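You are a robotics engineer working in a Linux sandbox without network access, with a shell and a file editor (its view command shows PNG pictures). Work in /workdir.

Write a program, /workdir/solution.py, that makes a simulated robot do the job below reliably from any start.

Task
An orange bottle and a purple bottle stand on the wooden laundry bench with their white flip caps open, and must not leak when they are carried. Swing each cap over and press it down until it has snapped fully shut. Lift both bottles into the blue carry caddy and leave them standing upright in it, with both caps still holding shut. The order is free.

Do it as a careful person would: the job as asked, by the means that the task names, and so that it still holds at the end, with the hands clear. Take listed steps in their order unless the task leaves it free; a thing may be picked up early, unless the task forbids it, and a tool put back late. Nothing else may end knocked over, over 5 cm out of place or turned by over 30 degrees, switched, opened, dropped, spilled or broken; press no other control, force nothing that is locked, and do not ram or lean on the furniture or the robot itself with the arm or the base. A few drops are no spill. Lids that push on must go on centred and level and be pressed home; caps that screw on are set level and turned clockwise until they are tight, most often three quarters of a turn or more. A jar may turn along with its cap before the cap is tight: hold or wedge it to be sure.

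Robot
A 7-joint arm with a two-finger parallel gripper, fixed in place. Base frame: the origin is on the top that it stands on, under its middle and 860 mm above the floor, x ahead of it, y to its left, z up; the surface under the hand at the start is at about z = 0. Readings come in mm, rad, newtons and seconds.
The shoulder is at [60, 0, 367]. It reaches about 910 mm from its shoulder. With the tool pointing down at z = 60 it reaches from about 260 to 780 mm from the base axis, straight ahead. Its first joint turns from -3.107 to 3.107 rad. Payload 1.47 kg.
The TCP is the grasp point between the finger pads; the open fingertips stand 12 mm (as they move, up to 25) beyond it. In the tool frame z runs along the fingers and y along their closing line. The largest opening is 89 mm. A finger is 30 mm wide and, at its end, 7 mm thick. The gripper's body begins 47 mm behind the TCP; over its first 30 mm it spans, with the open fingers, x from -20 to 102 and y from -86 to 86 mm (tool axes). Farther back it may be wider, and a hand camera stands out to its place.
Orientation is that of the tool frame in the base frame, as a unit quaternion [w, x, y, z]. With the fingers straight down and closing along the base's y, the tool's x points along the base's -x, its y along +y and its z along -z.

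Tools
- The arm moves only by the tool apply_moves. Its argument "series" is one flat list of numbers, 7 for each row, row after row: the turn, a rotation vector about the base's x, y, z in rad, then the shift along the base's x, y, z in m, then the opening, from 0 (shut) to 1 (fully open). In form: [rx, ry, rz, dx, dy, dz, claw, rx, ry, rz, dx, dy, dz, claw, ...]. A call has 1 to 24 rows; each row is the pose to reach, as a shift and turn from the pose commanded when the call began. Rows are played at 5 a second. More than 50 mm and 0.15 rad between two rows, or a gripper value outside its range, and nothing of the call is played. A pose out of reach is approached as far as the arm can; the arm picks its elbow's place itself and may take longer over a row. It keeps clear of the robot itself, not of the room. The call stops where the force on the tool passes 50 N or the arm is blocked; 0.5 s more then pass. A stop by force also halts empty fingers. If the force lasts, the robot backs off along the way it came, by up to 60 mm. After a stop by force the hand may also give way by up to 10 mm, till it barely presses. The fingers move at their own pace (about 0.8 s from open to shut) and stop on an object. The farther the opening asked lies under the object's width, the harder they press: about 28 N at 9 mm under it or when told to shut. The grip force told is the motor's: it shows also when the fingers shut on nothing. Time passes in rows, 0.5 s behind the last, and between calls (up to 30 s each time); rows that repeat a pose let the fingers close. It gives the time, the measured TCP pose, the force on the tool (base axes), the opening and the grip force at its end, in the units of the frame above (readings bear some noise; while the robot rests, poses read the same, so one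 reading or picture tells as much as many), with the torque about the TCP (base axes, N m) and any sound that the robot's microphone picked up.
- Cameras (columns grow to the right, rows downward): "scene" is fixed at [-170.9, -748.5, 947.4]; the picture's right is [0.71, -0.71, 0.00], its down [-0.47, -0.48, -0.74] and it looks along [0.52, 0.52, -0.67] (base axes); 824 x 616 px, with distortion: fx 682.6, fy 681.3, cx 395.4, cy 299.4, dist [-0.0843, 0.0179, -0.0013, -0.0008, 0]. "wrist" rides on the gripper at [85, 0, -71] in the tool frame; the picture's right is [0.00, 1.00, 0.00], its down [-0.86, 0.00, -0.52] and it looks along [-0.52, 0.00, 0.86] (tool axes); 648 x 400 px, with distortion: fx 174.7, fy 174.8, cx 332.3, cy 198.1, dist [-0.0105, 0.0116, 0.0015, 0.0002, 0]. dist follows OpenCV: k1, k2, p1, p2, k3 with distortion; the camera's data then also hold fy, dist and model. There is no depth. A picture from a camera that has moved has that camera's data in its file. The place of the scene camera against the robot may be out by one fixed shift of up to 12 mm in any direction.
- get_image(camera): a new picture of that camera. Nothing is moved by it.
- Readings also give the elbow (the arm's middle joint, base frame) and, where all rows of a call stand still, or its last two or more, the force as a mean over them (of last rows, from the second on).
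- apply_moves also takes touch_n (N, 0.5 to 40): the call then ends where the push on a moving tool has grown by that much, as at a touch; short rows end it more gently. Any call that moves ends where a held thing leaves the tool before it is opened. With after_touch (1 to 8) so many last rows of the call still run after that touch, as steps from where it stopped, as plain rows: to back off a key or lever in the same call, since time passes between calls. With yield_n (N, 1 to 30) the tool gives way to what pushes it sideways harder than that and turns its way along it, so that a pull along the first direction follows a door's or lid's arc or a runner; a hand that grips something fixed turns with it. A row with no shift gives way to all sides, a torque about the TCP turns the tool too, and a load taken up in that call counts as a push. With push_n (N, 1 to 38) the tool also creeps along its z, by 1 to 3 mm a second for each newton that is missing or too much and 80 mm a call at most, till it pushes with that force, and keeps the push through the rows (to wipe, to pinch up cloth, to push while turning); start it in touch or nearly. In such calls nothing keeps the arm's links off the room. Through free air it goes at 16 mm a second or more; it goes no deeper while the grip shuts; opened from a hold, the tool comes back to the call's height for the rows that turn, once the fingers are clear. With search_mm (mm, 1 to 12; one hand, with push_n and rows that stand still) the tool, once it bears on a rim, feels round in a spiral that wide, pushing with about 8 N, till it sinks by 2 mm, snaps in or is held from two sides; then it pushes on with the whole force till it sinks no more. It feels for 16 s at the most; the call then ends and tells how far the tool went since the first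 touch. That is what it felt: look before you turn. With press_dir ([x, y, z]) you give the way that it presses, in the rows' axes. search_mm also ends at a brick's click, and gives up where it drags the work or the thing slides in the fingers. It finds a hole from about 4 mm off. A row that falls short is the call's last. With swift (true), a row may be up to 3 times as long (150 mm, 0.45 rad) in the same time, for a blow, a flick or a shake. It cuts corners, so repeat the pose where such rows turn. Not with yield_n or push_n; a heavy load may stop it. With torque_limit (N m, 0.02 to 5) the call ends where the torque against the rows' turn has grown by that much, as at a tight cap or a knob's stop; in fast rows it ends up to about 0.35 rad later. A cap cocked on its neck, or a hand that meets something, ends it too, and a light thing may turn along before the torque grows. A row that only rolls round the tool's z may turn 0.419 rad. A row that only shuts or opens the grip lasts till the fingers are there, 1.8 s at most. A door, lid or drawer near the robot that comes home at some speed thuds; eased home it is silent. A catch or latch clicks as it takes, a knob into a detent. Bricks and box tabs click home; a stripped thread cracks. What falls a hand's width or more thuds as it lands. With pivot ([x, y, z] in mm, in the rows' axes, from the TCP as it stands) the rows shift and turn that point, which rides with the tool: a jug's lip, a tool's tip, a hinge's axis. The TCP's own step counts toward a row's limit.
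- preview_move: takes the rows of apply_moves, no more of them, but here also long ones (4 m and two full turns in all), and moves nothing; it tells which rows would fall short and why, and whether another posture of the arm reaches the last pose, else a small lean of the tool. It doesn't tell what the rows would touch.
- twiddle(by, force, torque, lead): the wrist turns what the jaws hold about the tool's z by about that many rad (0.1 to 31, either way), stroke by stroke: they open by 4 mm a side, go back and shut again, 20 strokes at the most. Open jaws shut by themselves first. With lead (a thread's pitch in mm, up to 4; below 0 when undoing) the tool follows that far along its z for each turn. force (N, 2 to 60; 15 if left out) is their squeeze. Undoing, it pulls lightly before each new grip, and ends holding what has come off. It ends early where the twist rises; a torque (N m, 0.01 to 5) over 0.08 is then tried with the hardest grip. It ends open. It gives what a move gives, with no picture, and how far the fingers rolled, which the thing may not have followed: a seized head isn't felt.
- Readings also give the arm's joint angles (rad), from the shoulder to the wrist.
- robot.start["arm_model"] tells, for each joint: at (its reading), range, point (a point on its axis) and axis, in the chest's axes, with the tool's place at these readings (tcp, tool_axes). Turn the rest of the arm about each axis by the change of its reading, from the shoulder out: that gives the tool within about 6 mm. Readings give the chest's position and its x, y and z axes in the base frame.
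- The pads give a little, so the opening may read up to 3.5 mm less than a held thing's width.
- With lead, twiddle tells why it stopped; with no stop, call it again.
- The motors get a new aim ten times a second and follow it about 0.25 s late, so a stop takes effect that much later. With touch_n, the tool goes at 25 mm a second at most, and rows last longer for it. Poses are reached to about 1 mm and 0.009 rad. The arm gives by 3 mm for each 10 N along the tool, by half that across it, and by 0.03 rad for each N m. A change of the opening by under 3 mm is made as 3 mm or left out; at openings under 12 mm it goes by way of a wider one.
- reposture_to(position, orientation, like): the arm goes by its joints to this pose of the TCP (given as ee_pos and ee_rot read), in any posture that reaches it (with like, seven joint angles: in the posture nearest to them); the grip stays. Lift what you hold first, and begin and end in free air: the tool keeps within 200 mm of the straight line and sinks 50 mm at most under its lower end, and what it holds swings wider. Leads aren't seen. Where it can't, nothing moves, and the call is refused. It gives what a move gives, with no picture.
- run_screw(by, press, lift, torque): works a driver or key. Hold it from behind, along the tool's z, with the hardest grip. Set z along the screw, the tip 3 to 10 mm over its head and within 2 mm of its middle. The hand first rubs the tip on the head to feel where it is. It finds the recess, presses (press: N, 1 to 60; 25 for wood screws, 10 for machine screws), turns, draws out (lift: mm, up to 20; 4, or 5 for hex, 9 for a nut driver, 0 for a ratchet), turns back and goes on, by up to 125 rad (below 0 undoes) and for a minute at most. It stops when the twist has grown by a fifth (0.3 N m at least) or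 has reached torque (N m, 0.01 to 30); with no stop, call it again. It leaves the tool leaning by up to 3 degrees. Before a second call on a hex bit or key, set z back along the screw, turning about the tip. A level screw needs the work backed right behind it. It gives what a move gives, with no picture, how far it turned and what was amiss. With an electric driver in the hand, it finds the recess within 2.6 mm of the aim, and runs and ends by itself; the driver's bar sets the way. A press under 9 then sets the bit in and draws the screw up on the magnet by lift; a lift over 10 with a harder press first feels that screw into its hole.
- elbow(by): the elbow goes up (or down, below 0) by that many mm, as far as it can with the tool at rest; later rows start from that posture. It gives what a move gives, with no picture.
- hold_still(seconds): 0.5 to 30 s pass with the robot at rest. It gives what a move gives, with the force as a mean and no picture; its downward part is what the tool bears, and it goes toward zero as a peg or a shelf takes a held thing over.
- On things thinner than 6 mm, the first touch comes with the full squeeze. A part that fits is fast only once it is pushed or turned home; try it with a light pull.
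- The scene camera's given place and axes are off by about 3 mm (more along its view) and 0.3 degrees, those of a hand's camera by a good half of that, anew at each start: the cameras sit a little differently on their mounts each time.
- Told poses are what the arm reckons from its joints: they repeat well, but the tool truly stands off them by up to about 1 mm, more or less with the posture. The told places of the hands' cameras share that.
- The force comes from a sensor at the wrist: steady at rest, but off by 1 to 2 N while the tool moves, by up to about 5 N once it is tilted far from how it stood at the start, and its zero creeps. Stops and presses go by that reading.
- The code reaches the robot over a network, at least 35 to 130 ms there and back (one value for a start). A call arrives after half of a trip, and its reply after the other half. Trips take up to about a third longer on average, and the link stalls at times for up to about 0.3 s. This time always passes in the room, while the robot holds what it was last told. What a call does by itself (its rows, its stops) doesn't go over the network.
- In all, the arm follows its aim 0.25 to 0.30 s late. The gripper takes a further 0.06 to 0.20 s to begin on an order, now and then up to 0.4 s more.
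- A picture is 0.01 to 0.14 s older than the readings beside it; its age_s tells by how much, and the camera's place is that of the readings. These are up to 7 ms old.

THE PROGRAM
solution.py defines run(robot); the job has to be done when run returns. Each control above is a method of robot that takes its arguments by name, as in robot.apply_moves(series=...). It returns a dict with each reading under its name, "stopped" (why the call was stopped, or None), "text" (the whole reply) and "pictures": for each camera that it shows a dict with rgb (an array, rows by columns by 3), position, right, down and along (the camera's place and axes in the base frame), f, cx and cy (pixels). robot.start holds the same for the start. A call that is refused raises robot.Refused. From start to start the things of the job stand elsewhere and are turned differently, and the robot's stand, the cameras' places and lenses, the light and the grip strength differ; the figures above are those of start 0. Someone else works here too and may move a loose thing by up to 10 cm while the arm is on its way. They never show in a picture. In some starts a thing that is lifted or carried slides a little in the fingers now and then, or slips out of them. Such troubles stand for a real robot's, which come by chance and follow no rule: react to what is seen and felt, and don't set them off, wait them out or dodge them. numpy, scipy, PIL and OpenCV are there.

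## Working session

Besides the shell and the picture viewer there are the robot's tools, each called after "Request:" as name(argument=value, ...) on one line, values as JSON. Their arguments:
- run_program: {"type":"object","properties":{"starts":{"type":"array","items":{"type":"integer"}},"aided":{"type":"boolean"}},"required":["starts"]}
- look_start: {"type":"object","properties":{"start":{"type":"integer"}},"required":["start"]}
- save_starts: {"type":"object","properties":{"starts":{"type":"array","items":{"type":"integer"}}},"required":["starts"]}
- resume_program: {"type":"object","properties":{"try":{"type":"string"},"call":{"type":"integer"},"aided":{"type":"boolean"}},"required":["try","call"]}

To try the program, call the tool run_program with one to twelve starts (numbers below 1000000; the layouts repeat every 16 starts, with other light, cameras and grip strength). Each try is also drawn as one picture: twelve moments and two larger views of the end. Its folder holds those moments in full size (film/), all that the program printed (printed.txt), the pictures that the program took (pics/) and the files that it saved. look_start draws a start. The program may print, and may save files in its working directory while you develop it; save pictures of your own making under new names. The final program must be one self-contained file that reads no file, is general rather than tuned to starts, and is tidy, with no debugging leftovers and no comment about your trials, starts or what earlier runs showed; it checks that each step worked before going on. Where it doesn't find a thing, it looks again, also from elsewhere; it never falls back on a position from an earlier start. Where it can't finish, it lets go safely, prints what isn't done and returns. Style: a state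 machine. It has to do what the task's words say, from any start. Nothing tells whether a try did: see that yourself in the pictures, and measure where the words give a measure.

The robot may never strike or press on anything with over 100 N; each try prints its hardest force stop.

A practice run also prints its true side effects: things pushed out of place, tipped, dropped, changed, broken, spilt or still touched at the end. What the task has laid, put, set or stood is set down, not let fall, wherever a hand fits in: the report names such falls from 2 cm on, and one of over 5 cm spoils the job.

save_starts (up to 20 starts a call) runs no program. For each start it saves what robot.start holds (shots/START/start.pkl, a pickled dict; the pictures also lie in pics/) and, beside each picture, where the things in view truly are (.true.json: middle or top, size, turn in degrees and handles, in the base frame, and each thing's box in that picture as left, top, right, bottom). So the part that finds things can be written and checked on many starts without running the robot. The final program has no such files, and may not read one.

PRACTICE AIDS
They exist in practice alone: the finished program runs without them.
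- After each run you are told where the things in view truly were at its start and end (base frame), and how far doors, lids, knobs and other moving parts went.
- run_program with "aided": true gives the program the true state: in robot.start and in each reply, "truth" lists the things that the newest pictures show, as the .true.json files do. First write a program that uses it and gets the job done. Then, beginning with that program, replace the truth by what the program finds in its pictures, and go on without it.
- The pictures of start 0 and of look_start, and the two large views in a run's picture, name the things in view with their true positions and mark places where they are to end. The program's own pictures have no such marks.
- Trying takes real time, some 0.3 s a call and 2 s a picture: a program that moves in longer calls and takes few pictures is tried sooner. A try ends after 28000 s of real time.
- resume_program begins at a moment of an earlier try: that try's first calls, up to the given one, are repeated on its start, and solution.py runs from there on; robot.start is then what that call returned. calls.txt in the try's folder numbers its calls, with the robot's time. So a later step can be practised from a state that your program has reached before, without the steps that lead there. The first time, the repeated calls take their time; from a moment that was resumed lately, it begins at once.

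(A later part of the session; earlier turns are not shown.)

```bash
cd /workdir; cat dev/p3_arm.py dev/p4_plan.py
```

```text
# ---------------------------------------------------------------- the arm

FULL_OPENING, SHUT_TIP = 89.0, 24.3
SHOULDER = np.array([60.0, 0.0, 367.0])
HAND_CAMERA = np.array([[85.0, 0.0, -71.0]])
ARM_LENGTH, WRIST_BACK, WRIST_OFFSET = 648.0, 247.0, 76.0


def hand_axes(poses):
    """Tool axes, as matrix columns, of one pose or an array of poses."""
    heading, lean = poses[..., 3], poses[..., 4]
    ch, sh, cl, sl = np.cos(heading), np.sin(heading), np.cos(lean), np.sin(lean)
    return np.stack([np.stack([ch * cl, sh, ch * sl], -1), np.stack([sh * cl, -ch, sh * sl], -1),
                     np.stack([sl, 0 * sl, -cl], -1)], -2)


def carried(poses, points):
    """Where points that are given in the tool frame lie at each of the poses."""
    return points @ np.swapaxes(hand_axes(poses), -1, -2) + poses[..., None, :3]


def shifted(poses, shift):
    return poses + np.r_[shift, 0, 0]


def drawn_back(poses, distance):
    """The poses moved back along their own fingers."""
    return poses - np.c_[hand_axes(poses)[..., 2] * distance, np.zeros((len(poses), 2))]


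def hand_points(opening):
    """Points over the outside of the gripper, its linkage and its camera, in the tool frame."""
    def box(xs, ys, zs):
        return np.array(list(itertools.product(xs, ys, zs)), float)

    half = opening / 2
    tip = np.sqrt(55 ** 2 - (half - 9) ** 2) - 30
    edge = np.array([[half + 14, tip - 10], [half + 18, tip - 44], [58 + 0.3 * opening, -40 - 0.3 * opening]])
    edge = np.vstack([np.linspace(edge[0], edge[1], 3, endpoint=False), np.linspace(edge[1], edge[2], 4)])
    finger = np.vstack([box((-15, 0, 15), (half + 7,), tip - np.array([0, 14, 28, 44]))]
                       + [box((-9, 9), (y,), (z,)) for y, z in edge])
    across = np.linspace(-51, 51, 8)
    housing = [box((-depth, depth), across, (z,)) for depth, z in ((24, -47), (28, -70), (31, -95), (36, -130))]
    return np.vstack([finger, finger * [1, -1, 1], *housing, box((0,), (-51, 51), (-47, -70, -95)),
                      oval(42, 42, -165, count=10), oval(42, 42, -210, count=10),
                      box((-56, -44), (-18, 0, 18), (-83, -118)), box((60,), (0,), (-104,)),
                      box((74,), (-13, 13), (-79,)), box((95,), (-13, 0, 13), (-66,)),
                      box((107,), (-13, 13), (-87,))])


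def from_shoulder(poses):
    """Radius and bearing of the TCP round the first joint, and the heading against that bearing."""
    x, y = poses[..., 0] - SHOULDER[0], poses[..., 1] - SHOULDER[1]
    angle = np.arctan2(y, x)
    return np.hypot(x, y), angle, wrap(poses[..., 3] - angle)


def spare_reach(poses):
    """How much farther the arm could stretch, and how far its wrist is from the first joint's axis."""
    axis = hand_axes(poses)[..., 2]
    back = poses[..., :3] - WRIST_BACK * axis - SHOULDER
    along = (back * axis).sum(-1)
    aside = np.sqrt((back ** 2).sum(-1) - along ** 2)
    return ARM_LENGTH - np.hypot(along, aside - WRIST_OFFSET), np.hypot(back[..., 0], back[..., 1])


def strain(poses):
    """Cost of a pose for the arm: stretched out, folded onto itself or with the wrist wound up."""
    spare, near = spare_reach(poses)
    winding = abs(from_shoulder(poses)[2])
    cost = (np.maximum(45 - spare, 0) / 20) ** 2 + (np.maximum(250 - near, 0) / 40) ** 2 + (winding / 1.8) ** 4
    return np.where((spare > 3) & (winding < rad(160)), cost, np.inf)


def in_steps(corners, step):
    """Evenly spaced poses along the lines through the corners, without the first."""
    corners = np.array(corners, float)
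    corners[:, 3] = np.unwrap(corners[:, 3])
    change = np.diff(corners, axis=0)
    steps = np.maximum(np.linalg.norm(change[:, :3], axis=1) / step, np.linalg.norm(change[:, 3:], axis=1) / 0.135)
    marks = np.r_[0, np.cumsum(steps + 1e-6)]
    wanted = np.linspace(0, marks[-1], int(np.ceil(marks[-1])) + 1)[1:]
    return np.stack([np.interp(wanted, marks, column) for column in corners.T], axis=1)


def swing(corners):
    """Poses that go round the first joint from corner to corner while the hand turns as the wrist allows."""
    polar = np.array([[*from_shoulder(pose), pose[2], pose[4]] for pose in corners])
    legs = [np.linspace(a, b, 2 + int(np.linalg.norm((b - a) * [1, a[0], 100, 0, 100]) / 16), endpoint=False)
            for a, b in zip(polar, polar[1:])]
    radius, angle, heading, z, lean = np.vstack([*legs, polar[-1]]).T
    return np.c_[SHOULDER[0] + radius * np.cos(angle), SHOULDER[1] + radius * np.sin(angle), z,
                 angle + heading, lean]


class Arm:
    """Plays paths of hand poses and keeps the newest readings."""

    def __init__(self, robot):
        self.robot = robot
        self.readings = robot.start
        self.claw = min(robot.start["opening"] / FULL_OPENING, 1.0)
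        self.heard = ""

    def note(self, reply):
        self.readings = reply
        self.heard += "".join(line for line in reply["text"].splitlines() if line.startswith("heard"))
        return reply

    @property
    def pos(self):
        return np.array(self.readings["ee_pos"], float)

    @property
    def rot(self):
        return Rotation.from_quat(np.roll(self.readings["ee_rot"], -1)).as_matrix()

    @property
    def pose(self):
        rot = self.rot
        return np.r_[self.pos, np.arctan2(rot[0, 1], -rot[1, 1]), np.arctan2(rot[2, 0], -rot[2, 2])]

    @property
    def opening(self):
        return self.readings["opening"]

    @property
    def wound_up(self):
        """Whether the upper arm or the forearm has drifted round so far that an end stop may cut the reach."""
        first, third, fifth = self.readings["joint angles"][:5:2]
        return max(abs(first - from_shoulder(self.pose)[1]), abs(third), abs(fifth)) > 1.9

    def rows(self, path):
        turns = Rotation.from_matrix(hand_axes(path) @ self.rot.T).as_rotvec()
        return np.c_[turns, (path[:, :3] - self.pos) / 1000, np.full(len(path), self.claw)].ravel().tolist()

    def reaches(self, corners):
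        path = in_steps([self.pose, *corners], 20)
        sparse = path[np.unique(np.linspace(0, len(path) - 1, 24).round().astype(int))]
        try:
            return "fall short" not in self.robot.preview_move(series=self.rows(sparse))["text"]
        except self.robot.Refused:
            return False

    def follow(self, corners, step, **guard):
        """Go through these poses by at most this many mm a row; True if the last one was reached."""
        path = in_steps([self.pose, *corners], step)
        for part in np.array_split(path, -(-len(path) // 22)):
            part = np.vstack([in_steps([self.pose, part[0]], 48), part[1:]])[:24]
            reply = self.note(self.robot.apply_moves(series=self.rows(part), **guard))
            if reply["stopped"] or np.linalg.norm(self.pos - part[-1, :3]) > 6:
                return False
        return True

    def move(self, pose, step=40, **guard):
        return self.follow([pose], step, **guard)

    def rise(self, height, step=30):
        return self.move(shifted(self.pose, UP * height), step)

    def rise_to(self, z):
        for _ in range(2):          # a loss from the fingers ends the first move that follows it
            if self.pos[2] < z - 5:
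                self.rise(z - self.pos[2])

    def set_opening(self, opening):
        self.claw = min(opening / FULL_OPENING, 1.0)
        self.note(self.robot.apply_moves(series=[0, 0, 0, 0, 0, 0, self.claw] * 3))

    def unwind(self, pose):
        """Go by the joints to the posture with the elbow up and the wrist in mid range."""
        quat = np.roll(Rotation.from_matrix(hand_axes(pose)).as_quat(), 1)
        like = [float(from_shoulder(pose)[1]), 0, 0, 1.5, 0, 1.5, 0]
        self.note(self.robot.reposture_to(position=pose[:3].tolist(), orientation=quat.tolist(), like=like))

    def picture(self, camera):
        return self.robot.get_image(camera=camera)["pictures"][camera]


# ---------------------------------------------------------------- planning

GRIP_BELOW_HINGE, FALLEN_APPROACH = 24.0, 90.0
FACE_OPENING, COLLAR_OPENING, GRIP_OPENING, RELEASE_OPENING = 72.0, 54.0, 24.0, 52.0
SKIM_HEIGHT, CARRY_HEIGHT, TRAVEL_HEIGHT = 26.0, Caddy.RIM + 32, Caddy.HANDLE + 15
CARRY_STEP = 35.0
OVER_THE_RIM = UP * (CARRY_HEIGHT - Caddy.FLOOR)
LEANS = rad([0, 10, 20, 30, 40, -10, -20])


def clearance(poses, points, obstacles):
    """Least distance, for each pose, between tool-frame points and the obstacles."""
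    placed = carried(poses, points).astype(np.float32)
    return np.min([thing.distance(placed).min(-1) for thing in obstacles], axis=0)


def tightness(gap, wanted=16.0, least=2.0):
    return np.where(gap > least, (np.maximum(wanted - gap, 0) / 5) ** 2, np.inf)


class Clutter:
    """Small things of unknown kind, taken to stand wherever the views do not show bare bench."""
    CELL, HALF_SPAN, HEIGHT = 10.0, 700.0, 66.0

    def __init__(self, views, bottle, caddy):
        self.corner = bottle.middle[:2] - self.HALF_SPAN
        steps = np.arange(0, 2 * self.HALF_SPAN, self.CELL) + self.CELL / 2
        cells = np.dstack(np.meshgrid(*(self.corner[:, None] + steps), 5.0, indexing="ij"))
        bare = (np.max([view.bare(cells) for view in views], axis=0) > 0.4) | (bottle.distance(cells) < 25)
        bare = (bare | caddy.contains(cells, 45)).astype(np.uint8)
        self.doubt = 1.0 - cv2.erode(bare, np.ones((3, 3), np.uint8))
        bare = cv2.morphologyEx(bare, cv2.MORPH_CLOSE, np.ones((3, 3), np.uint8))
        self.free = cv2.distanceTransform(bare, cv2.DIST_L2, 3) * self.CELL

    def cell(self, points):
        index = np.clip((points[..., :2] - self.corner) // self.CELL, 0, len(self.doubt) - 1).astype(int)
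        return index[..., 0], index[..., 1]

    def distance(self, points):
        return points[..., 2] - self.HEIGHT * self.doubt[self.cell(points)]

    def risk(self, poses, points):
        """Cost, for each pose, of the tool-frame points that hang low over doubtful places."""
        placed = carried(poses, points)
        return 20 * (self.doubt[self.cell(placed)] * ramp(placed[..., 2], 140, 20)).mean(-1)

    def crowding(self, points):
        """0 where a bottle could fall over without harm, up to 1 close to other things or the bench's edge."""
        return ramp(self.free[self.cell(points)], 160, 40)


def ranked(poses, cost):
    order = np.argsort(cost)
    order = order[np.isfinite(cost[order])]
    return poses[order], cost[order]


def varied(poses, cost, count=16):
    """The ranking of the cheapest poses that differ clearly from all that were taken before them."""
    poses, cost = ranked(poses, cost)
    left, taken = np.arange(len(poses)), []
    while len(left) and len(taken) < count:
        taken.append(left[0])
        change = poses[left] - poses[left[0]]
        left = left[np.linalg.norm(np.c_[change[:, :3], 80 * wrap(change[:, 3:])], axis=1) > 12 + 3 * len(taken)]
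    return poses[taken], cost[taken]


def held_points(points, bottle, pose):
    """Points of a bottle's own frame in the tool frame of a hand that grips it at this pose."""
    return (points @ bottle.rot.T + bottle.pos - pose[:3]) @ hand_axes(pose)


def lookouts(direction):
    """Poses high over the bench from which the hand camera sees all of the work area in turn."""
    return np.array([[*(SHOULDER + bearing(direction + rad(turn)) * radius)[:2], 340, direction + rad(turn), rad(lean)]
                     for radius, turn, lean in ((380, 0, 0), (450, 20, 30), (450, -20, 30), (600, -12, 40),
                                                (600, 12, 40), (250, 0, 15))])


def caddy_viewing_poses(caddy):
    heading = from_shoulder(np.r_[caddy.pos, 0, 0])[1]
    poses = np.array([[*(caddy.pos - bearing(heading) * back)[:2], 320, heading, lean]
                      for back in (100, 160, 220, 280) for lean in rad([20, 30, 40])])
    back = np.linalg.norm(poses[:, :2] - caddy.pos[:2], axis=1)
    return ranked(poses, strain(poses) + back / 60 + abs(poses[:, 4] - rad(30)))[0]


def viewing_poses(bottle, obstacles):
    """Poses from which the hand camera has a clear view down on a bottle from close by."""
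    poses = []
    for turn, lean, height in itertools.product(rad(np.arange(-120, 121, 30)), rad([0, 20, 35]), (240, 280)):
        heading = from_shoulder(np.r_[bottle.middle, 0, 0])[1] + turn
        poses.append([*(bottle.middle - bearing(heading) * 110 * np.tan(lean))[:2], height, heading, lean])
    poses = np.array(poses)
    cost = strain(poses) + tightness(clearance(poses, hand_points(FULL_OPENING), obstacles), 35, 12)
    for along in (0,) if bottle.upright else (-80, 0, 80):
        sight = np.linspace(bottle.middle + bottle.rot[:, 2] * along, carried(poses, HAND_CAMERA)[:, 0], 30)[3:]
        cost += 3 * ramp(np.min([thing.distance(sight).min(0) for thing in obstacles], axis=0), 25, 0)
    cost += poses[:, 4] + poses[:, 2] / 100 + abs(from_shoulder(poses)[2]) / 4
    return varied(poses, cost)[0]


def fingertips_at(point, heading, lean):
    """The pose that puts the lowest edge of the shut fingertips at a point."""
    edge = hand_axes(np.r_[0, 0, 0, heading, lean]) @ [-15.0 * (lean > 0), 0, SHUT_TIP]
    return np.r_[point - edge, heading, lean]


def sweep_path(bottle, heading, lean):
    """The shut fingertips come down behind the flap and fold it over, ending just above the cap."""
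    behind = min(-48.0, 38 * np.cos(bottle.flap) - 50)
    low = 27 * np.sin(max(bottle.flap, np.pi / 2))
    stations = [(behind, 65), (behind, low), (-16, 27), (-6, 25), (1, 19), (5, 14)]
    if bottle.flap < rad(25):
        stations = [(0, 65), (0, 30), (0, 22), (0, 14)]
    tips = bottle.pos + np.array([UP * (bottle.height + above) - bottle.rot[:, 1] * ahead for ahead, above in stations])
    return np.array([fingertips_at(tip, heading, lean) for tip in tips])


def sweep_paths(bottle, obstacles):
    paths = np.array([sweep_path(bottle, bottle.yaw + turn, lean)
                      for turn in rad(np.arange(0, 360, 15)) for lean in rad([0, 15, 30])])
    gap = clearance(paths, hand_points(0), obstacles).min(1)
    askew = abs(np.sin(paths[:, 0, 3] - bottle.yaw))
    return ranked(paths, strain(paths).max(1) + tightness(gap, 25) + 4 * paths[:, 0, 4] + askew)[0][:24]


def righted(bottle, grip):
    """The height and lean at which a hand with this grip holds the bottle upright on the bench."""
    axis = bottle.rot[:, 2]
    return (grip[:3] - bottle.pos) @ axis, grip[4] + np.arctan2(axis @ bearing(grip[3]), axis[2])


def placements(bottle, grip, caddy, obstacles):
    """Poses that stand a bottle, gripped like this, on the caddy's floor, and their costs, best first."""
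    height, lean = righted(bottle, grip)
    spots = np.array([[x, y * side, Caddy.FLOOR + height] for x in np.arange(-120, 121, 12)
                      for y in (50, 57, 64, 71) for side in (-1, 1)]) @ caddy.rot.T + caddy.pos
    headings = yaw_of(caddy.rot) + rad(np.arange(0, 360, 15))
    poses = np.array([[*spot, heading, lean] for spot in spots for heading in headings])
    cost = np.maximum(strain(poses), strain(shifted(poses, UP * CARRY_HEIGHT)))
    for points in (held_points(bottle.outline, bottle, grip), hand_points(RELEASE_OPENING)):
        poses, cost = ranked(poses, cost)
        cost = cost + 2 * tightness(clearance(poses, points, obstacles))
    radius, _, winding = from_shoulder(poses)
    return ranked(poses, cost + radius / 150 + abs(winding - from_shoulder(grip)[2]) / 2)


def face_grasps(bottle):
    """Grips across a standing bottle's flat faces."""
    point = bottle.top - UP * GRIP_BELOW_HINGE
    return [[*point, bottle.yaw + half, lean] for half in (0, np.pi) for lean in LEANS if bottle.upright]


def collar_grasps(bottle):
    """Grips round the cap's collar with the fingertips just above the shoulders; they suit a leaning bottle too."""
    poses = []
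    for heading, lean in itertools.product(rad(np.arange(0, 360, 15)), LEANS):
        _, across, along = hand_axes(np.r_[0, 0, 0, heading, lean]).T
        askew = np.arccos(np.clip(-along @ bottle.rot[:, 2], -1, 1))
        if abs(across @ bottle.rot[:, 2]) < 0.2 and askew < rad(45):
            aim = bottle.top + bottle.rot[:, 2] * (8 * np.cos(askew) + 15 * np.sin(askew) - 17)
            poses.append([*(aim - 16 * along), heading, lean])
    return poses


def grasps(bottle, caddy, obstacles):
    """Grips that also suit setting the bottle down in the caddy, best first, and the opening to come in with."""
    grips, costs = [], []
    for poses, opening, extra in ((face_grasps(bottle), FACE_OPENING, 0), (collar_grasps(bottle), COLLAR_OPENING, 15)):
        poses = np.reshape(poses, (-1, 5))
        cost = np.maximum(strain(poses), strain(shifted(poses, UP * CARRY_HEIGHT))) + 2 * abs(poses[:, 4])
        closing = np.vstack([hand_points(width) for width in np.linspace(opening, 2 * HALF_DEPTH, 3)])
        cost += tightness(clearance(poses, closing, obstacles))
        cost += 15 * abs(hand_axes(poses)[..., 1] @ bottle.rot[:, 2])
        for pose, so_far in itertools.islice(zip(*ranked(poses, cost)), 8):
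            grips.append([*pose, opening])
            costs.append(so_far + extra + placements(bottle, pose, caddy, obstacles)[1].min(initial=np.inf))
    grips = ranked(np.reshape(grips, (-1, 6)), np.array(costs))[0]
    return grips[:, :5], grips[:, 5]


def fallen_grasp(bottle, lean):
    """A grip across a fallen bottle's shoulders, with the hand tilted toward its cap."""
    axis = bottle.rot[:, 2]
    point = bottle.pos + axis * (bottle.height - 46)
    return np.r_[point[:2], max(point[2], 26), np.arctan2(axis[1], axis[0]) + np.pi * (lean > 0), lean]


def standing_spots(bottle, grip, direction, obstacles, clutter):
    """Poses that stand a fallen bottle, gripped like this, on bare bench, and their costs, best first."""
    height, lean = righted(bottle, grip)
    spots = np.array([[radius, aside, height] for radius in range(250, 620, 40)
                      for aside in (-80, -40, 0, 40, 80)]) @ about_z(direction).T + SHOULDER * [1, 1, 0]
    poses = np.array([[*spot, direction + turn, lean] for spot in spots for turn in rad(np.arange(0, 360, 20))])
    poses, cost = ranked(poses, np.maximum(strain(poses), strain(shifted(poses, UP * 120))))
    surround = held_points(np.vstack([oval(r, r, 0) for r in (15, 30, 50)]), bottle, grip)
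    cost += tightness(clearance(poses, held_points(bottle.outline, bottle, grip), obstacles), 70, 30)
    cost += tightness(clearance(poses, hand_points(FULL_OPENING), obstacles), 30, 10)
    cost += clutter.risk(poses, surround) + 4 * clutter.risk(poses, hand_points(FULL_OPENING))
    return ranked(poses, cost + np.linalg.norm(poses[:, :2] - grip[:2], axis=1) / 300)


def fallen_grasps(bottle, direction, obstacles, clutter):
    poses = np.array([fallen_grasp(bottle, lean) for lean in rad([-38, -28, -18, 18, 28, 38])])
    cost = np.maximum(strain(poses), strain(shifted(poses, UP * 120)))
    approach = np.array([drawn_back(poses, back) for back in np.linspace(0, FALLEN_APPROACH, 5)])
    cost += tightness(clearance(approach, hand_points(FULL_OPENING), obstacles).min(0))
    cost += 2 * clutter.risk(poses, hand_points(FULL_OPENING)) - 3 * abs(poses[:, 4])
    cost += 25 * (abs(poses[:, 4:] - bottle.blocked_leans) < rad(12)).sum(1)
    cost += [standing_spots(bottle, pose, direction, obstacles, clutter)[1].min(initial=np.inf) for pose in poses]
    return ranked(poses, cost)


def strokes(points, shifts, obstacles, clutter):
    """Paths on which the shut fingertips come down on one of the points and go on by the shifts, best first."""
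    starts = np.array([fingertips_at(point, heading, lean) for point in points
                       for heading in rad(np.arange(0, 360, 15)) for lean in rad([0, 15, 30])])
    paths = np.stack([shifted(starts, shift) for shift in (UP * 110, 0 * UP, *shifts)], axis=1)
    cost = strain(paths).max(1) + tightness(clearance(paths, hand_points(0), obstacles).min(1), least=-1)
    cost += clutter.risk(paths, hand_points(0)).max(1) + 3 * starts[:, 4]
    return ranked(paths, cost + np.linalg.norm(starts[:, :2] - points[0][:2], axis=1) / 25)[0][:12]


def righting_strokes(bottle, obstacles, clutter):
    """Strokes that swing a leaning bottle by its cap back over its base, from where it settles upright."""
    axis = bottle.rot[:, 2]
    hinge = np.cross(axis, UP) / np.hypot(*axis[:2])
    uphill = np.cross(hinge, axis)
    crest = bottle.top + axis * FLAP_THICKNESS + uphill * CAP_RADIUS
    points = [crest - np.cross(hinge, UP) * back - 3 * UP for back in (10, 3, 17)]
    lever = points[0] - bottle.pos + uphill * HALF_DEPTH
    turns = np.linspace(0, np.arccos(axis[2]) - rad(6), 4)[1:]
    return strokes(points, Rotation.from_rotvec(np.outer(turns, hinge)).apply(lever) - lever, obstacles, clutter)


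def dragging_strokes(bottle, direction, obstacles, clutter):
    """Strokes that slide a lying bottle to where there is room to take it."""
    goal = SHOULDER * [1, 1, 0] + bearing(direction) * 380
    shifts = np.array([bearing(way) * length for way in rad(np.arange(0, 360, 20)) for length in (70, 120)])
    outline = np.vstack([bottle.outline, bottle.collar]) @ bottle.rot.T + bottle.pos
    slid = outline + np.linspace(0, 1, 6)[:, None, None, None] * shifts[:, None]
    gaps = np.min([thing.distance(slid).min(-1) for thing in obstacles], axis=0)
    along = bottle.rot[:, 2] * [1, 1, 0]
    footprint = np.array([bottle.middle * [1, 1, 0] + along * a + np.cross(UP, along) * b
                          for a in range(-90, 91, 15) for b in range(-75, 76, 15)])
    swept = footprint + np.array([0.6, 1.0])[:, None, None, None] * shifts[:, None]
    cost = (np.maximum(110 - gaps[-1], 0) / 15 + 60 * clutter.doubt[clutter.cell(swept)].mean((0, 2))
            + np.maximum(np.minimum(gaps[0], 15) - gaps.min(0), 0)
            + np.linalg.norm(bottle.middle + shifts - goal, axis=1) / 60)
    points = [bottle.middle * [1, 1, 2] + bottle.rot[:, 2] * offset for offset in (-10, -35, 15)]
    return strokes(points, np.outer((0.5, 1), shifts[np.argmin(cost)]), obstacles, clutter)


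def route(corners, points, obstacles, least_height):
    """Poses from above the first corner to above the last that keep the points clear and no higher than need be."""
    across = swing(corners)
    run = np.r_[0, np.cumsum(np.linalg.norm(np.diff(across[:, :2], axis=0), axis=1))]
    at_start, at_end = np.maximum(clearance(across[[0, -1]], points, obstacles) - 4, 8)
    margin = np.minimum(np.minimum(at_start + run / 8, at_end + (run[-1] - run) / 8), 24)
    lowest = across[:, 2] + least_height - carried(across, points)[..., 2].min(1)
    levels = lowest + np.arange(0, 290, 12)[:, None]
    trials = np.repeat(across[None], len(levels), axis=0)
    trials[..., 2] = levels
    gaps = np.minimum.accumulate(np.minimum(clearance(trials, points, obstacles), margin)[::-1])[::-1]
    z = np.maximum(levels[np.argmax(gaps, axis=0), np.arange(len(across))], across[:, 2])
    z = np.minimum(np.maximum.accumulate(z), np.maximum.accumulate(z[::-1])[::-1])
    across[:, 2] = (z - 6 * np.maximum(abs(run - run[:, None]) - 12, 0)).max(1)
    return across


def effort(path):
    """Low routes are better, unless they are a long way round."""
    return path[:, 2].max() + np.linalg.norm(np.diff(path[:, :2], axis=0), axis=1).sum() / 8


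def routes(start, end, points, obstacles, least_height, stops=()):
    """The routes within the arm's reach: straight, drawn in to turn the hand, or by way of one of the stops."""
    near_start, near_end = (shifted(pose, -bearing(from_shoulder(pose)[1]) * back)
                            for pose, back in ((start, 80), (end, 120)))
    for by_way_of in ([], [near_end], [near_start, near_end], *([stop] for stop in stops)):
        path = route([start, *by_way_of, end], points, obstacles, least_height)
        spare, near = spare_reach(path[1:])
        if spare.min() > 0 and (not by_way_of or near.min() > min(near[0], 250) - 5):
            yield path


def lifting_places(spot, load, obstacles, clutter):
    """Poses low over open bench beside the caddy, from which the load has a short way up and in to a spot."""
    shifts = np.array([[*bearing(way) * length, 0, 0] for way in rad(np.arange(0, 360, 12))
                       for length in range(110, 230, 15)])
    poses = shifted(spot + shifts, UP * SKIM_HEIGHT)
    crossing = np.array([shifted(spot + shifts * share, OVER_THE_RIM) for share in (0.2, 0.4)])
    cost = strain(poses) + tightness(clearance(poses, load, [*obstacles, clutter]), 30, 20)
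    cost += tightness(clearance(crossing, load, obstacles).min(0), 22, -np.inf)
    return varied(poses, cost + 5 * clutter.crowding(poses) + np.linalg.norm(shifts, axis=1) / 20, 3)[0]


def carry_plans(bottle, grip, start, load, caddy, obstacles, clutter):
    """Placements in the caddy with routes to above them, the short and low ones over open bench first."""
    plans = []
    for spot, cost in zip(*varied(*placements(bottle, grip, caddy, obstacles), 14)):
        end, stops = shifted(spot, OVER_THE_RIM), lifting_places(spot, load, obstacles, clutter)
        for path in routes(start, end, load, [*obstacles, clutter], SKIM_HEIGHT, stops):
            rows = in_steps([start, *path, end], CARRY_STEP)[:, :3]
            over_a_wall = ramp(caddy.distance(rows * [1, 1, 0] + UP * Caddy.RIM), 50, 20)
            crowding = np.maximum(clutter.crowding(rows) * ~caddy.contains(rows), over_a_wall)
            height = (rows[:, 2] - grip[2] + 20) / 170
            plans.append((cost + (np.maximum(height, height ** 3) * (0.7 + 1.5 * crowding)).sum(), spot, path))
    return [(spot, path) for _, spot, path in sorted(plans, key=lambda plan: plan[0])]
```

```bash
cd /workdir; cat dev/p5_job.py
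```

```text
# ---------------------------------------------------------------- the job

class State(Enum):
    START = auto()
    CHOOSE = auto()
    UNWIND = auto()
    FIND_CADDY = auto()
    MEASURE_CADDY = auto()
    SEARCH = auto()
    INSPECT = auto()
    FOLD_CAP = auto()
    PRESS_CAP = auto()
    STAND_UP = auto()
    DRAG = auto()
    RIGHT = auto()
    GRIP = auto()
    CARRY = auto()
    PUT_BACK = auto()
    FINISH = auto()
    DONE = auto()


MOST_TRIES = {State.SEARCH: 8, State.INSPECT: 40, State.FOLD_CAP: 8, State.STAND_UP: 10, State.RIGHT: 5,
              State.GRIP: 10}
GOOD_MATCH = 0.3
CHECKING_HEIGHT, FEELING_HEIGHT = 44.0, 60.0
SMALL_SLIDE, SLIDE_TO_COLLAR = 22.0, 28.0


class Job:
    """Each state does one step and names the next; every step is followed by a fresh look."""

    def __init__(self, robot):
        self.robot = robot
        self.arm = Arm(robot)
        self.caddy = Caddy()
        self.bottles = make_bottles()
        self.bottle = None          # the one that is being worked on
        self.direction = None       # bearing of the work area from the shoulder
        self.grip_pose = None       # where the bottle in the hand was taken
        self.grip_width = 0.0
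        self.recent_views = deque(maxlen=10)
        self.tries = Counter()

    def run(self):
        state = State.START
        while state is not State.DONE:
            try:
                state = getattr(self, state.name.lower())()
            except self.robot.Refused:
                state = self.after_refusal(state)

    def after_refusal(self, state):
        self.forget_views()
        if state is State.FINISH:
            return State.DONE
        if self.grip_pose is not None:
            return State.FINISH if state is State.PUT_BACK else State.PUT_BACK
        return State.CHOOSE

    # ---- what is known

    def things(self):
        return [Stand, *(thing for thing in (self.caddy, *self.bottles) if thing.pos is not None)]

    def obstacles(self):
        return [thing for thing in self.things() if thing is not self.bottle]

    def clutter(self):
        return Clutter(self.recent_views, self.bottle, self.caddy)

    def lacks(self, bottle):
        """What is still to be done about a bottle."""
        if bottle.pos is None:
            return ["was not found"]
        wrong = (("is not known to have its cap snapped shut", not bottle.sealed),
                 ("is not upright", not bottle.upright),
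                 ("is not in the caddy", not self.caddy.contains(bottle.middle)))
        return [text for text, applies in wrong if applies]

    def in_work_area(self, point):
        along, aside, _ = (point - SHOULDER) @ about_z(self.direction)
        return -100 < along < 1100 and abs(aside) < 360

    def forget_views(self):
        for bottle in self.bottles:
            bottle.views = []

    def move_caddy(self, seen):
        for bottle in self.bottles:
            if self.caddy.pos is not None and bottle.pos is not None and self.caddy.contains(bottle.middle):
                turn = about_z(wrap(2 * (yaw_of(seen.rot) - yaw_of(self.caddy.rot))) / 2)
                bottle.pos, bottle.rot = seen.pos + turn @ (bottle.pos - self.caddy.pos), turn @ bottle.rot
        self.caddy.pos, self.caddy.rot = seen.pos, seen.rot

    # ---- looking and moving

    def look(self, camera="wrist"):
        self.recent_views.append(View(self.arm.picture(camera), camera == "wrist"))
        return self.recent_views[-1]

    def look_round(self):
        """Views from where the hand is, then from one lookout after the other."""
        yield self.look("scene")
        yield self.look()
        for pose in lookouts(self.direction):
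            if self.travel(pose[None]) is not None:
                yield self.look()
                yield self.look("scene")

    def still_there(self, bottle):
        """Take one more look; if it agrees with the last, refine the bottle's place from both."""
        view = self.look()
        seen = BottleFit(bottle, [view]).as_known()
        marks = bottle.outline if bottle.upright else np.array([0 * UP, bottle.height * UP])
        if seen.match < GOOD_MATCH - 0.1 or seen.offset(bottle, marks) > (16 if bottle.upright else 22):
            bottle.views = []
            return False
        bottle.views = [*bottle.views[:1], view]
        seen = BottleFit(bottle, bottle.views).as_known()
        bottle.pos, bottle.rot, bottle.flap = seen.pos, seen.rot, seen.flap
        return True

    def others_have_moved(self):
        """Check in the scene camera that the caddy and the other bottle are still where they were."""
        view = self.look("scene")
        if self.tries["moved"] >= 3:
            return False
        seen = fit_caddy(view, [self.caddy.place])
        self.caddy.measured = seen.match < GOOD_MATCH or seen.offset(self.caddy, Caddy.TUB) < 45
        gone = [thing for thing in self.obstacles()
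                if thing in self.bottles and view.bare(np.array([thing.middle, thing.top])).min() > 0.7]
        for bottle in gone:
            bottle.pos, bottle.views = None, []
        moved = bool(gone) or not self.caddy.measured
        self.tries["moved"] += moved
        return moved

    def reachable(self, poses, onward, points, obstacles, heights):
        """The index of the first pose that the arm can go to and on from, and the route to above it."""
        for index, (pose, more) in enumerate(zip(poses, onward)):
            for height in heights:
                for path in sorted(routes(self.arm.pose, pose, points, obstacles, height), key=effort):
                    if self.arm.reaches(np.vstack([path, pose, more])):
                        return index, path
        return None, None

    def travel(self, poses, onward=None, opening=FULL_OPENING):
        """Take the empty hand to the first pose in reach; gives its index, or None."""
        arm = self.arm
        index, path = self.reachable(poses, poses if onward is None else onward, hand_points(FULL_OPENING),
                                     self.things(), (TRAVEL_HEIGHT, TRAVEL_HEIGHT - 50))
        if index is None:
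            return None
        arm.claw = np.broadcast_to(opening, len(poses))[index] / FULL_OPENING
        if arm.follow(path, 45) and (path[-1, 2] < poses[index, 2] + 3 or arm.move(poses[index], 10, touch_n=6)):
            return index
        arm.rise(60)
        self.caddy.measured = False
        self.forget_views()
        return None

    def take(self, pose, widest):
        """Go on to a grip and close on the bottle; back off unless it is felt between the fingers."""
        arm = self.arm
        hover, opening = arm.pose, arm.claw * FULL_OPENING
        self.forget_views()
        arm.move(pose, 10, touch_n=5)
        if np.linalg.norm(arm.pos - pose[:3]) < 12:
            arm.set_opening(GRIP_OPENING)
            if self.holding() and arm.opening < widest + 7:
                self.grip_pose, self.grip_width = arm.pose, arm.opening
                return True
            arm.set_opening(opening)
        arm.move(hover, 20)
        return False

    def stroke(self, plan, force):
        """Press the shut fingertips on the bottle and draw it along; gives how far they went."""
        arm, shift = self.arm, np.zeros(3)
        for second_look in (True, False):
            paths = plan()
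            index = self.travel(paths[:, 0], paths, opening=0)
            if index is None or second_look and not self.still_there(self.bottle):
                return shift
        self.forget_views()
        on_top, *onward = paths[index, 1:]
        arm.move(shifted(on_top, -14 * UP), 10, touch_n=force / 2 + 1)
        if abs(arm.pos[2] - on_top[2]) < 13:
            arm.follow(arm.pose + onward - on_top, force, push_n=force, press_dir=[0, 0, -1])
            shift = (arm.pos - on_top[:3]) * [1, 1, 0]
        arm.rise(15, 5)
        arm.rise(95)
        return shift

    def hand_and_load(self):
        return np.vstack([hand_points(self.arm.opening), held_points(self.bottle.outline, self.bottle, self.grip_pose)])

    def holding(self):
        return self.arm.opening > self.arm.claw * FULL_OPENING + 4

    def new_slide(self):
        """How far the bottle has sunk since the last check if the fingers have had to close on its collar."""
        if not self.holding() or self.arm.opening > self.grip_width - 3.5:
            return 0.0
        self.grip_pose, self.grip_width = shifted(self.grip_pose, UP * SLIDE_TO_COLLAR), self.arm.opening
        self.bottle.shaken = True
        return SLIDE_TO_COLLAR

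    def set_down(self, pose):
        """Lower the bottle, which may have slid in the fingers, till it is felt to stand."""
        arm = self.arm
        if arm.pos[2] > pose[2] + FEELING_HEIGHT + 5 and arm.opening > 2 * CAP_RADIUS + 2.5:
            arm.move(shifted(pose, UP * FEELING_HEIGHT), 25)
        if not self.holding():
            return False
        touched = not arm.move(shifted(pose, -18 * UP), 8, touch_n=4)
        return arm.pos[2] < pose[2] + self.new_slide() + SMALL_SLIDE and touched and self.holding()

    def note_standing(self):
        """Note where the bottle stands now that the hand has set it down."""
        bottle, turn = self.bottle, self.arm.rot @ hand_axes(self.grip_pose).T
        foot = self.arm.pos + turn @ (bottle.pos - self.grip_pose[:3])
        bottle.pos = np.r_[foot[:2], Caddy.FLOOR * self.caddy.contains(foot)]
        bottle.rot = about_z(yaw_of(turn @ bottle.rot))

    def let_go(self, opening):
        """Open, and draw the fingers back along their length."""
        self.grip_pose = None
        self.arm.set_opening(opening)
        lean = self.arm.pose[4]
        back = -self.arm.rot[:, 2] * 75 if abs(lean) > rad(45) else UP * 75
        self.arm.move(shifted(self.arm.pose, back), 20)

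    def lost_it(self):
        """The bottle left the fingers: look for it below the hand first, and doubt its cap."""
        bottle, self.grip_pose = self.bottle, None
        bottle.pos, bottle.rot = self.arm.pos * [1, 1, 0], np.eye(3)
        bottle.shaken, bottle.rightings, bottle.blocked_leans = True, 0, []
        self.recent_views.clear()
        self.caddy.measured = False
        self.arm.rise_to(260)
        self.arm.set_opening(FULL_OPENING)
        return State.CHOOSE

    # ---- the states

    def start(self):
        seen = find_caddy([View(self.robot.start["pictures"]["scene"], False)])
        if seen:
            self.move_caddy(seen)
        self.direction = from_shoulder(np.r_[seen.pos if seen else self.arm.pos, 0, 0])[1]
        home = lookouts(self.direction)[0]
        self.arm.move(np.r_[home[:3], self.arm.pose[3:]])
        self.arm.unwind(home)
        return State.CHOOSE

    def choose(self):
        if self.arm.wound_up and self.tries[State.UNWIND] < 12:
            return State.UNWIND
        if not self.caddy.measured:
            self.tries[State.MEASURE_CADDY] += 1
            if self.tries[State.MEASURE_CADDY] > 15:
                return State.FINISH
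            return State.FIND_CADDY if self.caddy.pos is None else State.MEASURE_CADDY
        waiting = [bottle for bottle in self.bottles
                   if not bottle.given_up and (self.lacks(bottle) or not bottle.views)]
        if not waiting:
            return State.FINISH
        bottle = self.bottle = min(waiting, key=self.urgency)
        if bottle.pos is None:
            state = State.SEARCH
        elif not bottle.views:
            state = State.INSPECT
        elif bottle.lying:
            state = State.STAND_UP
        elif not bottle.upright:
            state = self.way_to_right(bottle)
        else:
            state = State.GRIP if bottle.sealed else State.FOLD_CAP
        bottle.tries[state] += 1
        bottle.given_up = bottle.tries[state] > MOST_TRIES[state]
        return State.CHOOSE if bottle.given_up else state

    def urgency(self, bottle):
        """First know where both are and check the last step; then the caps; then carry, the nearer one first."""
        if bottle.pos is None:
            return (False,)
        unchecked = bottle is self.bottle and not bottle.views
        order = self.caddy.distance(bottle.middle) // 40 if bottle.sealed else bottle is not self.bottle
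        return (True, not unchecked, not self.lacks(bottle), bottle.sealed, bottle.tries[State.GRIP] // 2, order,
                bottle is not self.bottle)

    def way_to_right(self, bottle):
        """The ways to deal with a leaning bottle, taken in turn."""
        ways = [State.RIGHT, State.GRIP] if bottle.rot[2, 2] > np.cos(rad(38)) else [State.GRIP, State.RIGHT]
        if not self.caddy.contains(bottle.middle):
            ways.append(State.STAND_UP)
        bottle.rightings += 1
        return ways[(bottle.rightings - 1) % len(ways)]

    def unwind(self):
        self.tries[State.UNWIND] += 1
        home = lookouts(self.direction)[:1]
        if self.travel(home) is not None:
            self.arm.unwind(home[0])
        return State.CHOOSE

    def find_caddy(self):
        for view in self.look_round():
            seen = find_caddy([view])
            if seen:
                self.move_caddy(seen)
                self.direction = from_shoulder(np.r_[seen.pos, 0, 0])[1]
                break
        return State.CHOOSE

    def measure_caddy(self):
        if self.travel(caddy_viewing_poses(self.caddy)) is not None:
            seen = find_caddy([self.look()])
            if seen is None:
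                self.caddy.pos = None
            else:
                self.caddy.measured = np.linalg.norm(seen.pos - self.caddy.pos) < 45
                self.move_caddy(seen)
        return State.CHOOSE

    def search(self):
        bottle = self.bottle
        least = 0.2 if bottle.tries[State.SEARCH] < 3 else -0.3
        for view in self.look_round():
            for seen in find_bottle(bottle, view, self.caddy):
                new = all(np.linalg.norm(seen.pos - lead) > 40 for lead in bottle.false_leads)
                if seen.match > least and new and self.in_work_area(seen.pos):
                    bottle.pos, bottle.rot, bottle.flap = seen.pos, seen.rot, seen.flap
                    return State.CHOOSE
        bottle.false_leads = []
        return State.CHOOSE

    def inspect(self):
        bottle = self.bottle
        poses = viewing_poses(bottle, self.obstacles())
        for _ in range(3):
            index = self.travel(poses)
            if index is None:
                break
            view = self.look()
            sightings = [(np.linalg.norm(seen.middle(bottle) - bottle.middle), seen)
                         for seen in find_bottle(bottle, view, self.caddy)
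                         if seen.match > GOOD_MATCH and self.in_work_area(seen.pos)]
            if sightings:
                moved, seen = max(sightings, key=lambda pair: pair[1].match - pair[0] / 500)
                bottle.pos, bottle.rot, bottle.flap = seen.pos, seen.rot, seen.flap
                bottle.views = [view] if moved < 45 else []
                bottle.shaken |= not bottle.upright
                in_doubt = bottle.upright and (bottle.shaken or self.caddy.contains(bottle.middle))
                if bottle.snapped and bottle.views and in_doubt and BottleFit(bottle, [view]).flap_stands_open():
                    bottle.snapped, bottle.views = False, []
                return State.CHOOSE
            poses = poses[np.argsort(abs(wrap(poses[:, 3] - poses[index, 3])) < rad(45), kind="stable")]
        bottle.false_leads.append(bottle.pos)
        bottle.pos = None
        return State.CHOOSE

    def fold_cap(self):
        bottle, arm = self.bottle, self.arm
        paths = sweep_paths(bottle, self.obstacles())[2 * (bottle.tries[State.FOLD_CAP] // 3):]
        hovers = paths[:, 0].copy()
        hovers[:, :3] = bottle.pos + UP * (bottle.height + 80)
        index = self.travel(hovers, paths)
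        if index is None or not self.still_there(bottle):
            return State.CHOOSE
        path = sweep_path(bottle, *paths[index, 0, 3:])
        self.forget_views()
        arm.claw, arm.heard = 0.0, ""
        if arm.move(path[0], 12) and arm.move(path[1], 10, touch_n=6):
            arm.follow(path[2:], 4, touch_n=6)
            if np.linalg.norm(arm.pos - path[-1, :3]) < 12:
                return State.PRESS_CAP
        arm.rise(50, 12)
        return State.CHOOSE

    def press_cap(self):
        bottle, arm = self.bottle, self.arm
        above = sweep_path(bottle, *arm.pose[3:])[-1]
        for force in PRESS_FORCES:
            arm.move(shifted(above, -UP * (12 + 0.6 * force)), 2.5, touch_n=force)
            flap_top = arm.pos[2] - above[2] + 14
            arm.rise(8, 4)
            if "click" in arm.heard:
                bottle.snap_force = force
            bottle.snapped = force >= bottle.snap_force and -3 < flap_top < FLAP_THICKNESS + 3
            if bottle.snapped or flap_top <= -3:
                break
        if bottle.snapped:
            bottle.flap, bottle.shaken = 0.0, False
        arm.rise(45, 15)
        return State.CHOOSE

    def stand_up(self):
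        bottle, arm = self.bottle, self.arm
        if self.caddy.contains(bottle.middle):
            bottle.given_up = True          # the hand does not fit down to the caddy's floor
            return State.CHOOSE
        self.look("scene")
        clutter = self.clutter()
        grips, cost = fallen_grasps(bottle, self.direction, self.obstacles(), clutter)
        if cost.min(initial=np.inf) > 25 and bottle.tries[State.DRAG] < 3:
            return State.DRAG
        index = self.travel(drawn_back(grips, FALLEN_APPROACH), grips)
        if index is None:
            return State.DRAG
        if not self.still_there(bottle):
            return State.CHOOSE
        grip = fallen_grasp(bottle, grips[index, 4])
        spots = varied(*standing_spots(bottle, grip, self.direction, self.obstacles(), clutter))[0]
        if not self.take(grip, 2 * HALF_WIDTH):
            bottle.blocked_leans.append(grip[4])
            return State.CHOOSE
        index, path = self.reachable(spots, spots, self.hand_and_load(), [*self.obstacles(), clutter], (SKIM_HEIGHT,))
        if index is None or not (arm.follow(path, 30) and self.set_down(spots[index])):
            return State.PUT_BACK
        self.note_standing()
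        self.let_go(FULL_OPENING)
        return State.CHOOSE

    def drag(self):
        bottle, clutter = self.bottle, self.clutter()
        bottle.tries[State.DRAG] += 1
        if bottle.views:
            shift = self.stroke(lambda: dragging_strokes(bottle, self.direction, self.obstacles(), clutter), 8)
            bottle.pos, bottle.blocked_leans = bottle.pos + shift, []
        return State.CHOOSE

    def right(self):
        bottle, clutter = self.bottle, self.clutter()
        shift = self.stroke(lambda: righting_strokes(bottle, self.obstacles(), clutter), 4)
        bottle.pos = bottle.pos + shift / 2
        return State.CHOOSE

    def grip(self):
        bottle = self.bottle
        grips, openings = (options[bottle.useless_grips:] for options in grasps(bottle, self.caddy, self.obstacles()))
        index = self.travel(shifted(grips, UP * 75), grips, openings)
        top, yaw = bottle.top, bottle.yaw
        if index is None or self.others_have_moved() or not self.still_there(bottle):
            return State.CHOOSE
        correction = np.r_[bottle.top - top, wrap(bottle.yaw - yaw) * bottle.upright, 0]
        return State.CARRY if self.take(grips[index] + correction, 2 * HALF_DEPTH) else State.CHOOSE

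    def carry(self):
        bottle, arm = self.bottle, self.arm
        clutter, blocked = self.clutter(), []
        for _ in range(3):
            plans = carry_plans(bottle, self.grip_pose, arm.pose, self.hand_and_load(), self.caddy, self.obstacles(),
                                clutter)
            spot, path = next(((spot, path) for spot, path in plans
                               if all(np.linalg.norm(spot[:2] - other[:2]) > 10 for other in blocked)
                               and arm.reaches([*path, spot])), (None, None))
            if spot is None:
                break
            path = in_steps([arm.pose, *path], 6)
            check = np.argmax(path[:, 2] > self.grip_pose[2] + CHECKING_HEIGHT)
            lifted = arm.follow(path[:check + 1], CARRY_STEP)
            if self.new_slide():
                return State.PUT_BACK
            if not (lifted and arm.follow(path[check:], CARRY_STEP)):
                break
            spot = shifted(spot, UP * self.new_slide())
            seen = fit_caddy(self.look(), [self.caddy.place])
            if seen.match < GOOD_MATCH - 0.1:
                self.caddy.measured = False
                return State.PUT_BACK
            if seen.offset(self.caddy, self.caddy.local(spot[None, :3])) > 12:
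                self.move_caddy(seen)
            elif self.set_down(spot):
                self.note_standing()
                self.let_go(RELEASE_OPENING)
                return State.CHOOSE
            elif self.holding():
                blocked.append(spot)
            else:
                break
        bottle.useless_grips += self.holding()
        return State.PUT_BACK

    def put_back(self):
        """Stand a bottle that cannot be carried on right here if it is low over the bench, else where it was."""
        bottle, arm = self.bottle, self.arm
        self.new_slide()
        *aside, height = arm.pos - self.grip_pose[:3]
        low = bottle.upright and height < CHECKING_HEIGHT + 10 and not self.caddy.contains(arm.pos)
        if self.holding() and not low and np.hypot(*aside) > 10:
            obstacles = [*self.obstacles(), self.clutter()]
            least = SKIM_HEIGHT if self.caddy.measured else CARRY_HEIGHT + 30
            arm.follow(route([arm.pose, self.grip_pose], self.hand_and_load(), obstacles, least), 30)
        self.set_down(np.r_[arm.pos[:2], self.grip_pose[2], arm.pose[3:]])
        if not self.holding():
            return self.lost_it()
        if bottle.upright:
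            self.note_standing()
        self.let_go(self.grip_width + 20)
        return State.CHOOSE

    def finish(self):
        if self.caddy.pos is None:
            print("Not done: the caddy was not found.")
        for bottle in self.bottles if self.caddy.pos is not None else ():
            if self.lacks(bottle):
                print(f"Not done: the {bottle.colour} bottle {' and '.join(self.lacks(bottle))}.")
        if self.grip_pose is not None:
            self.arm.move(shifted(self.arm.pose, UP * (20 - self.arm.pos[2])), 8, touch_n=4)
            self.let_go(FULL_OPENING)
        self.arm.rise_to(300)
        return State.DONE


def run(robot):
    Job(robot).run()
```

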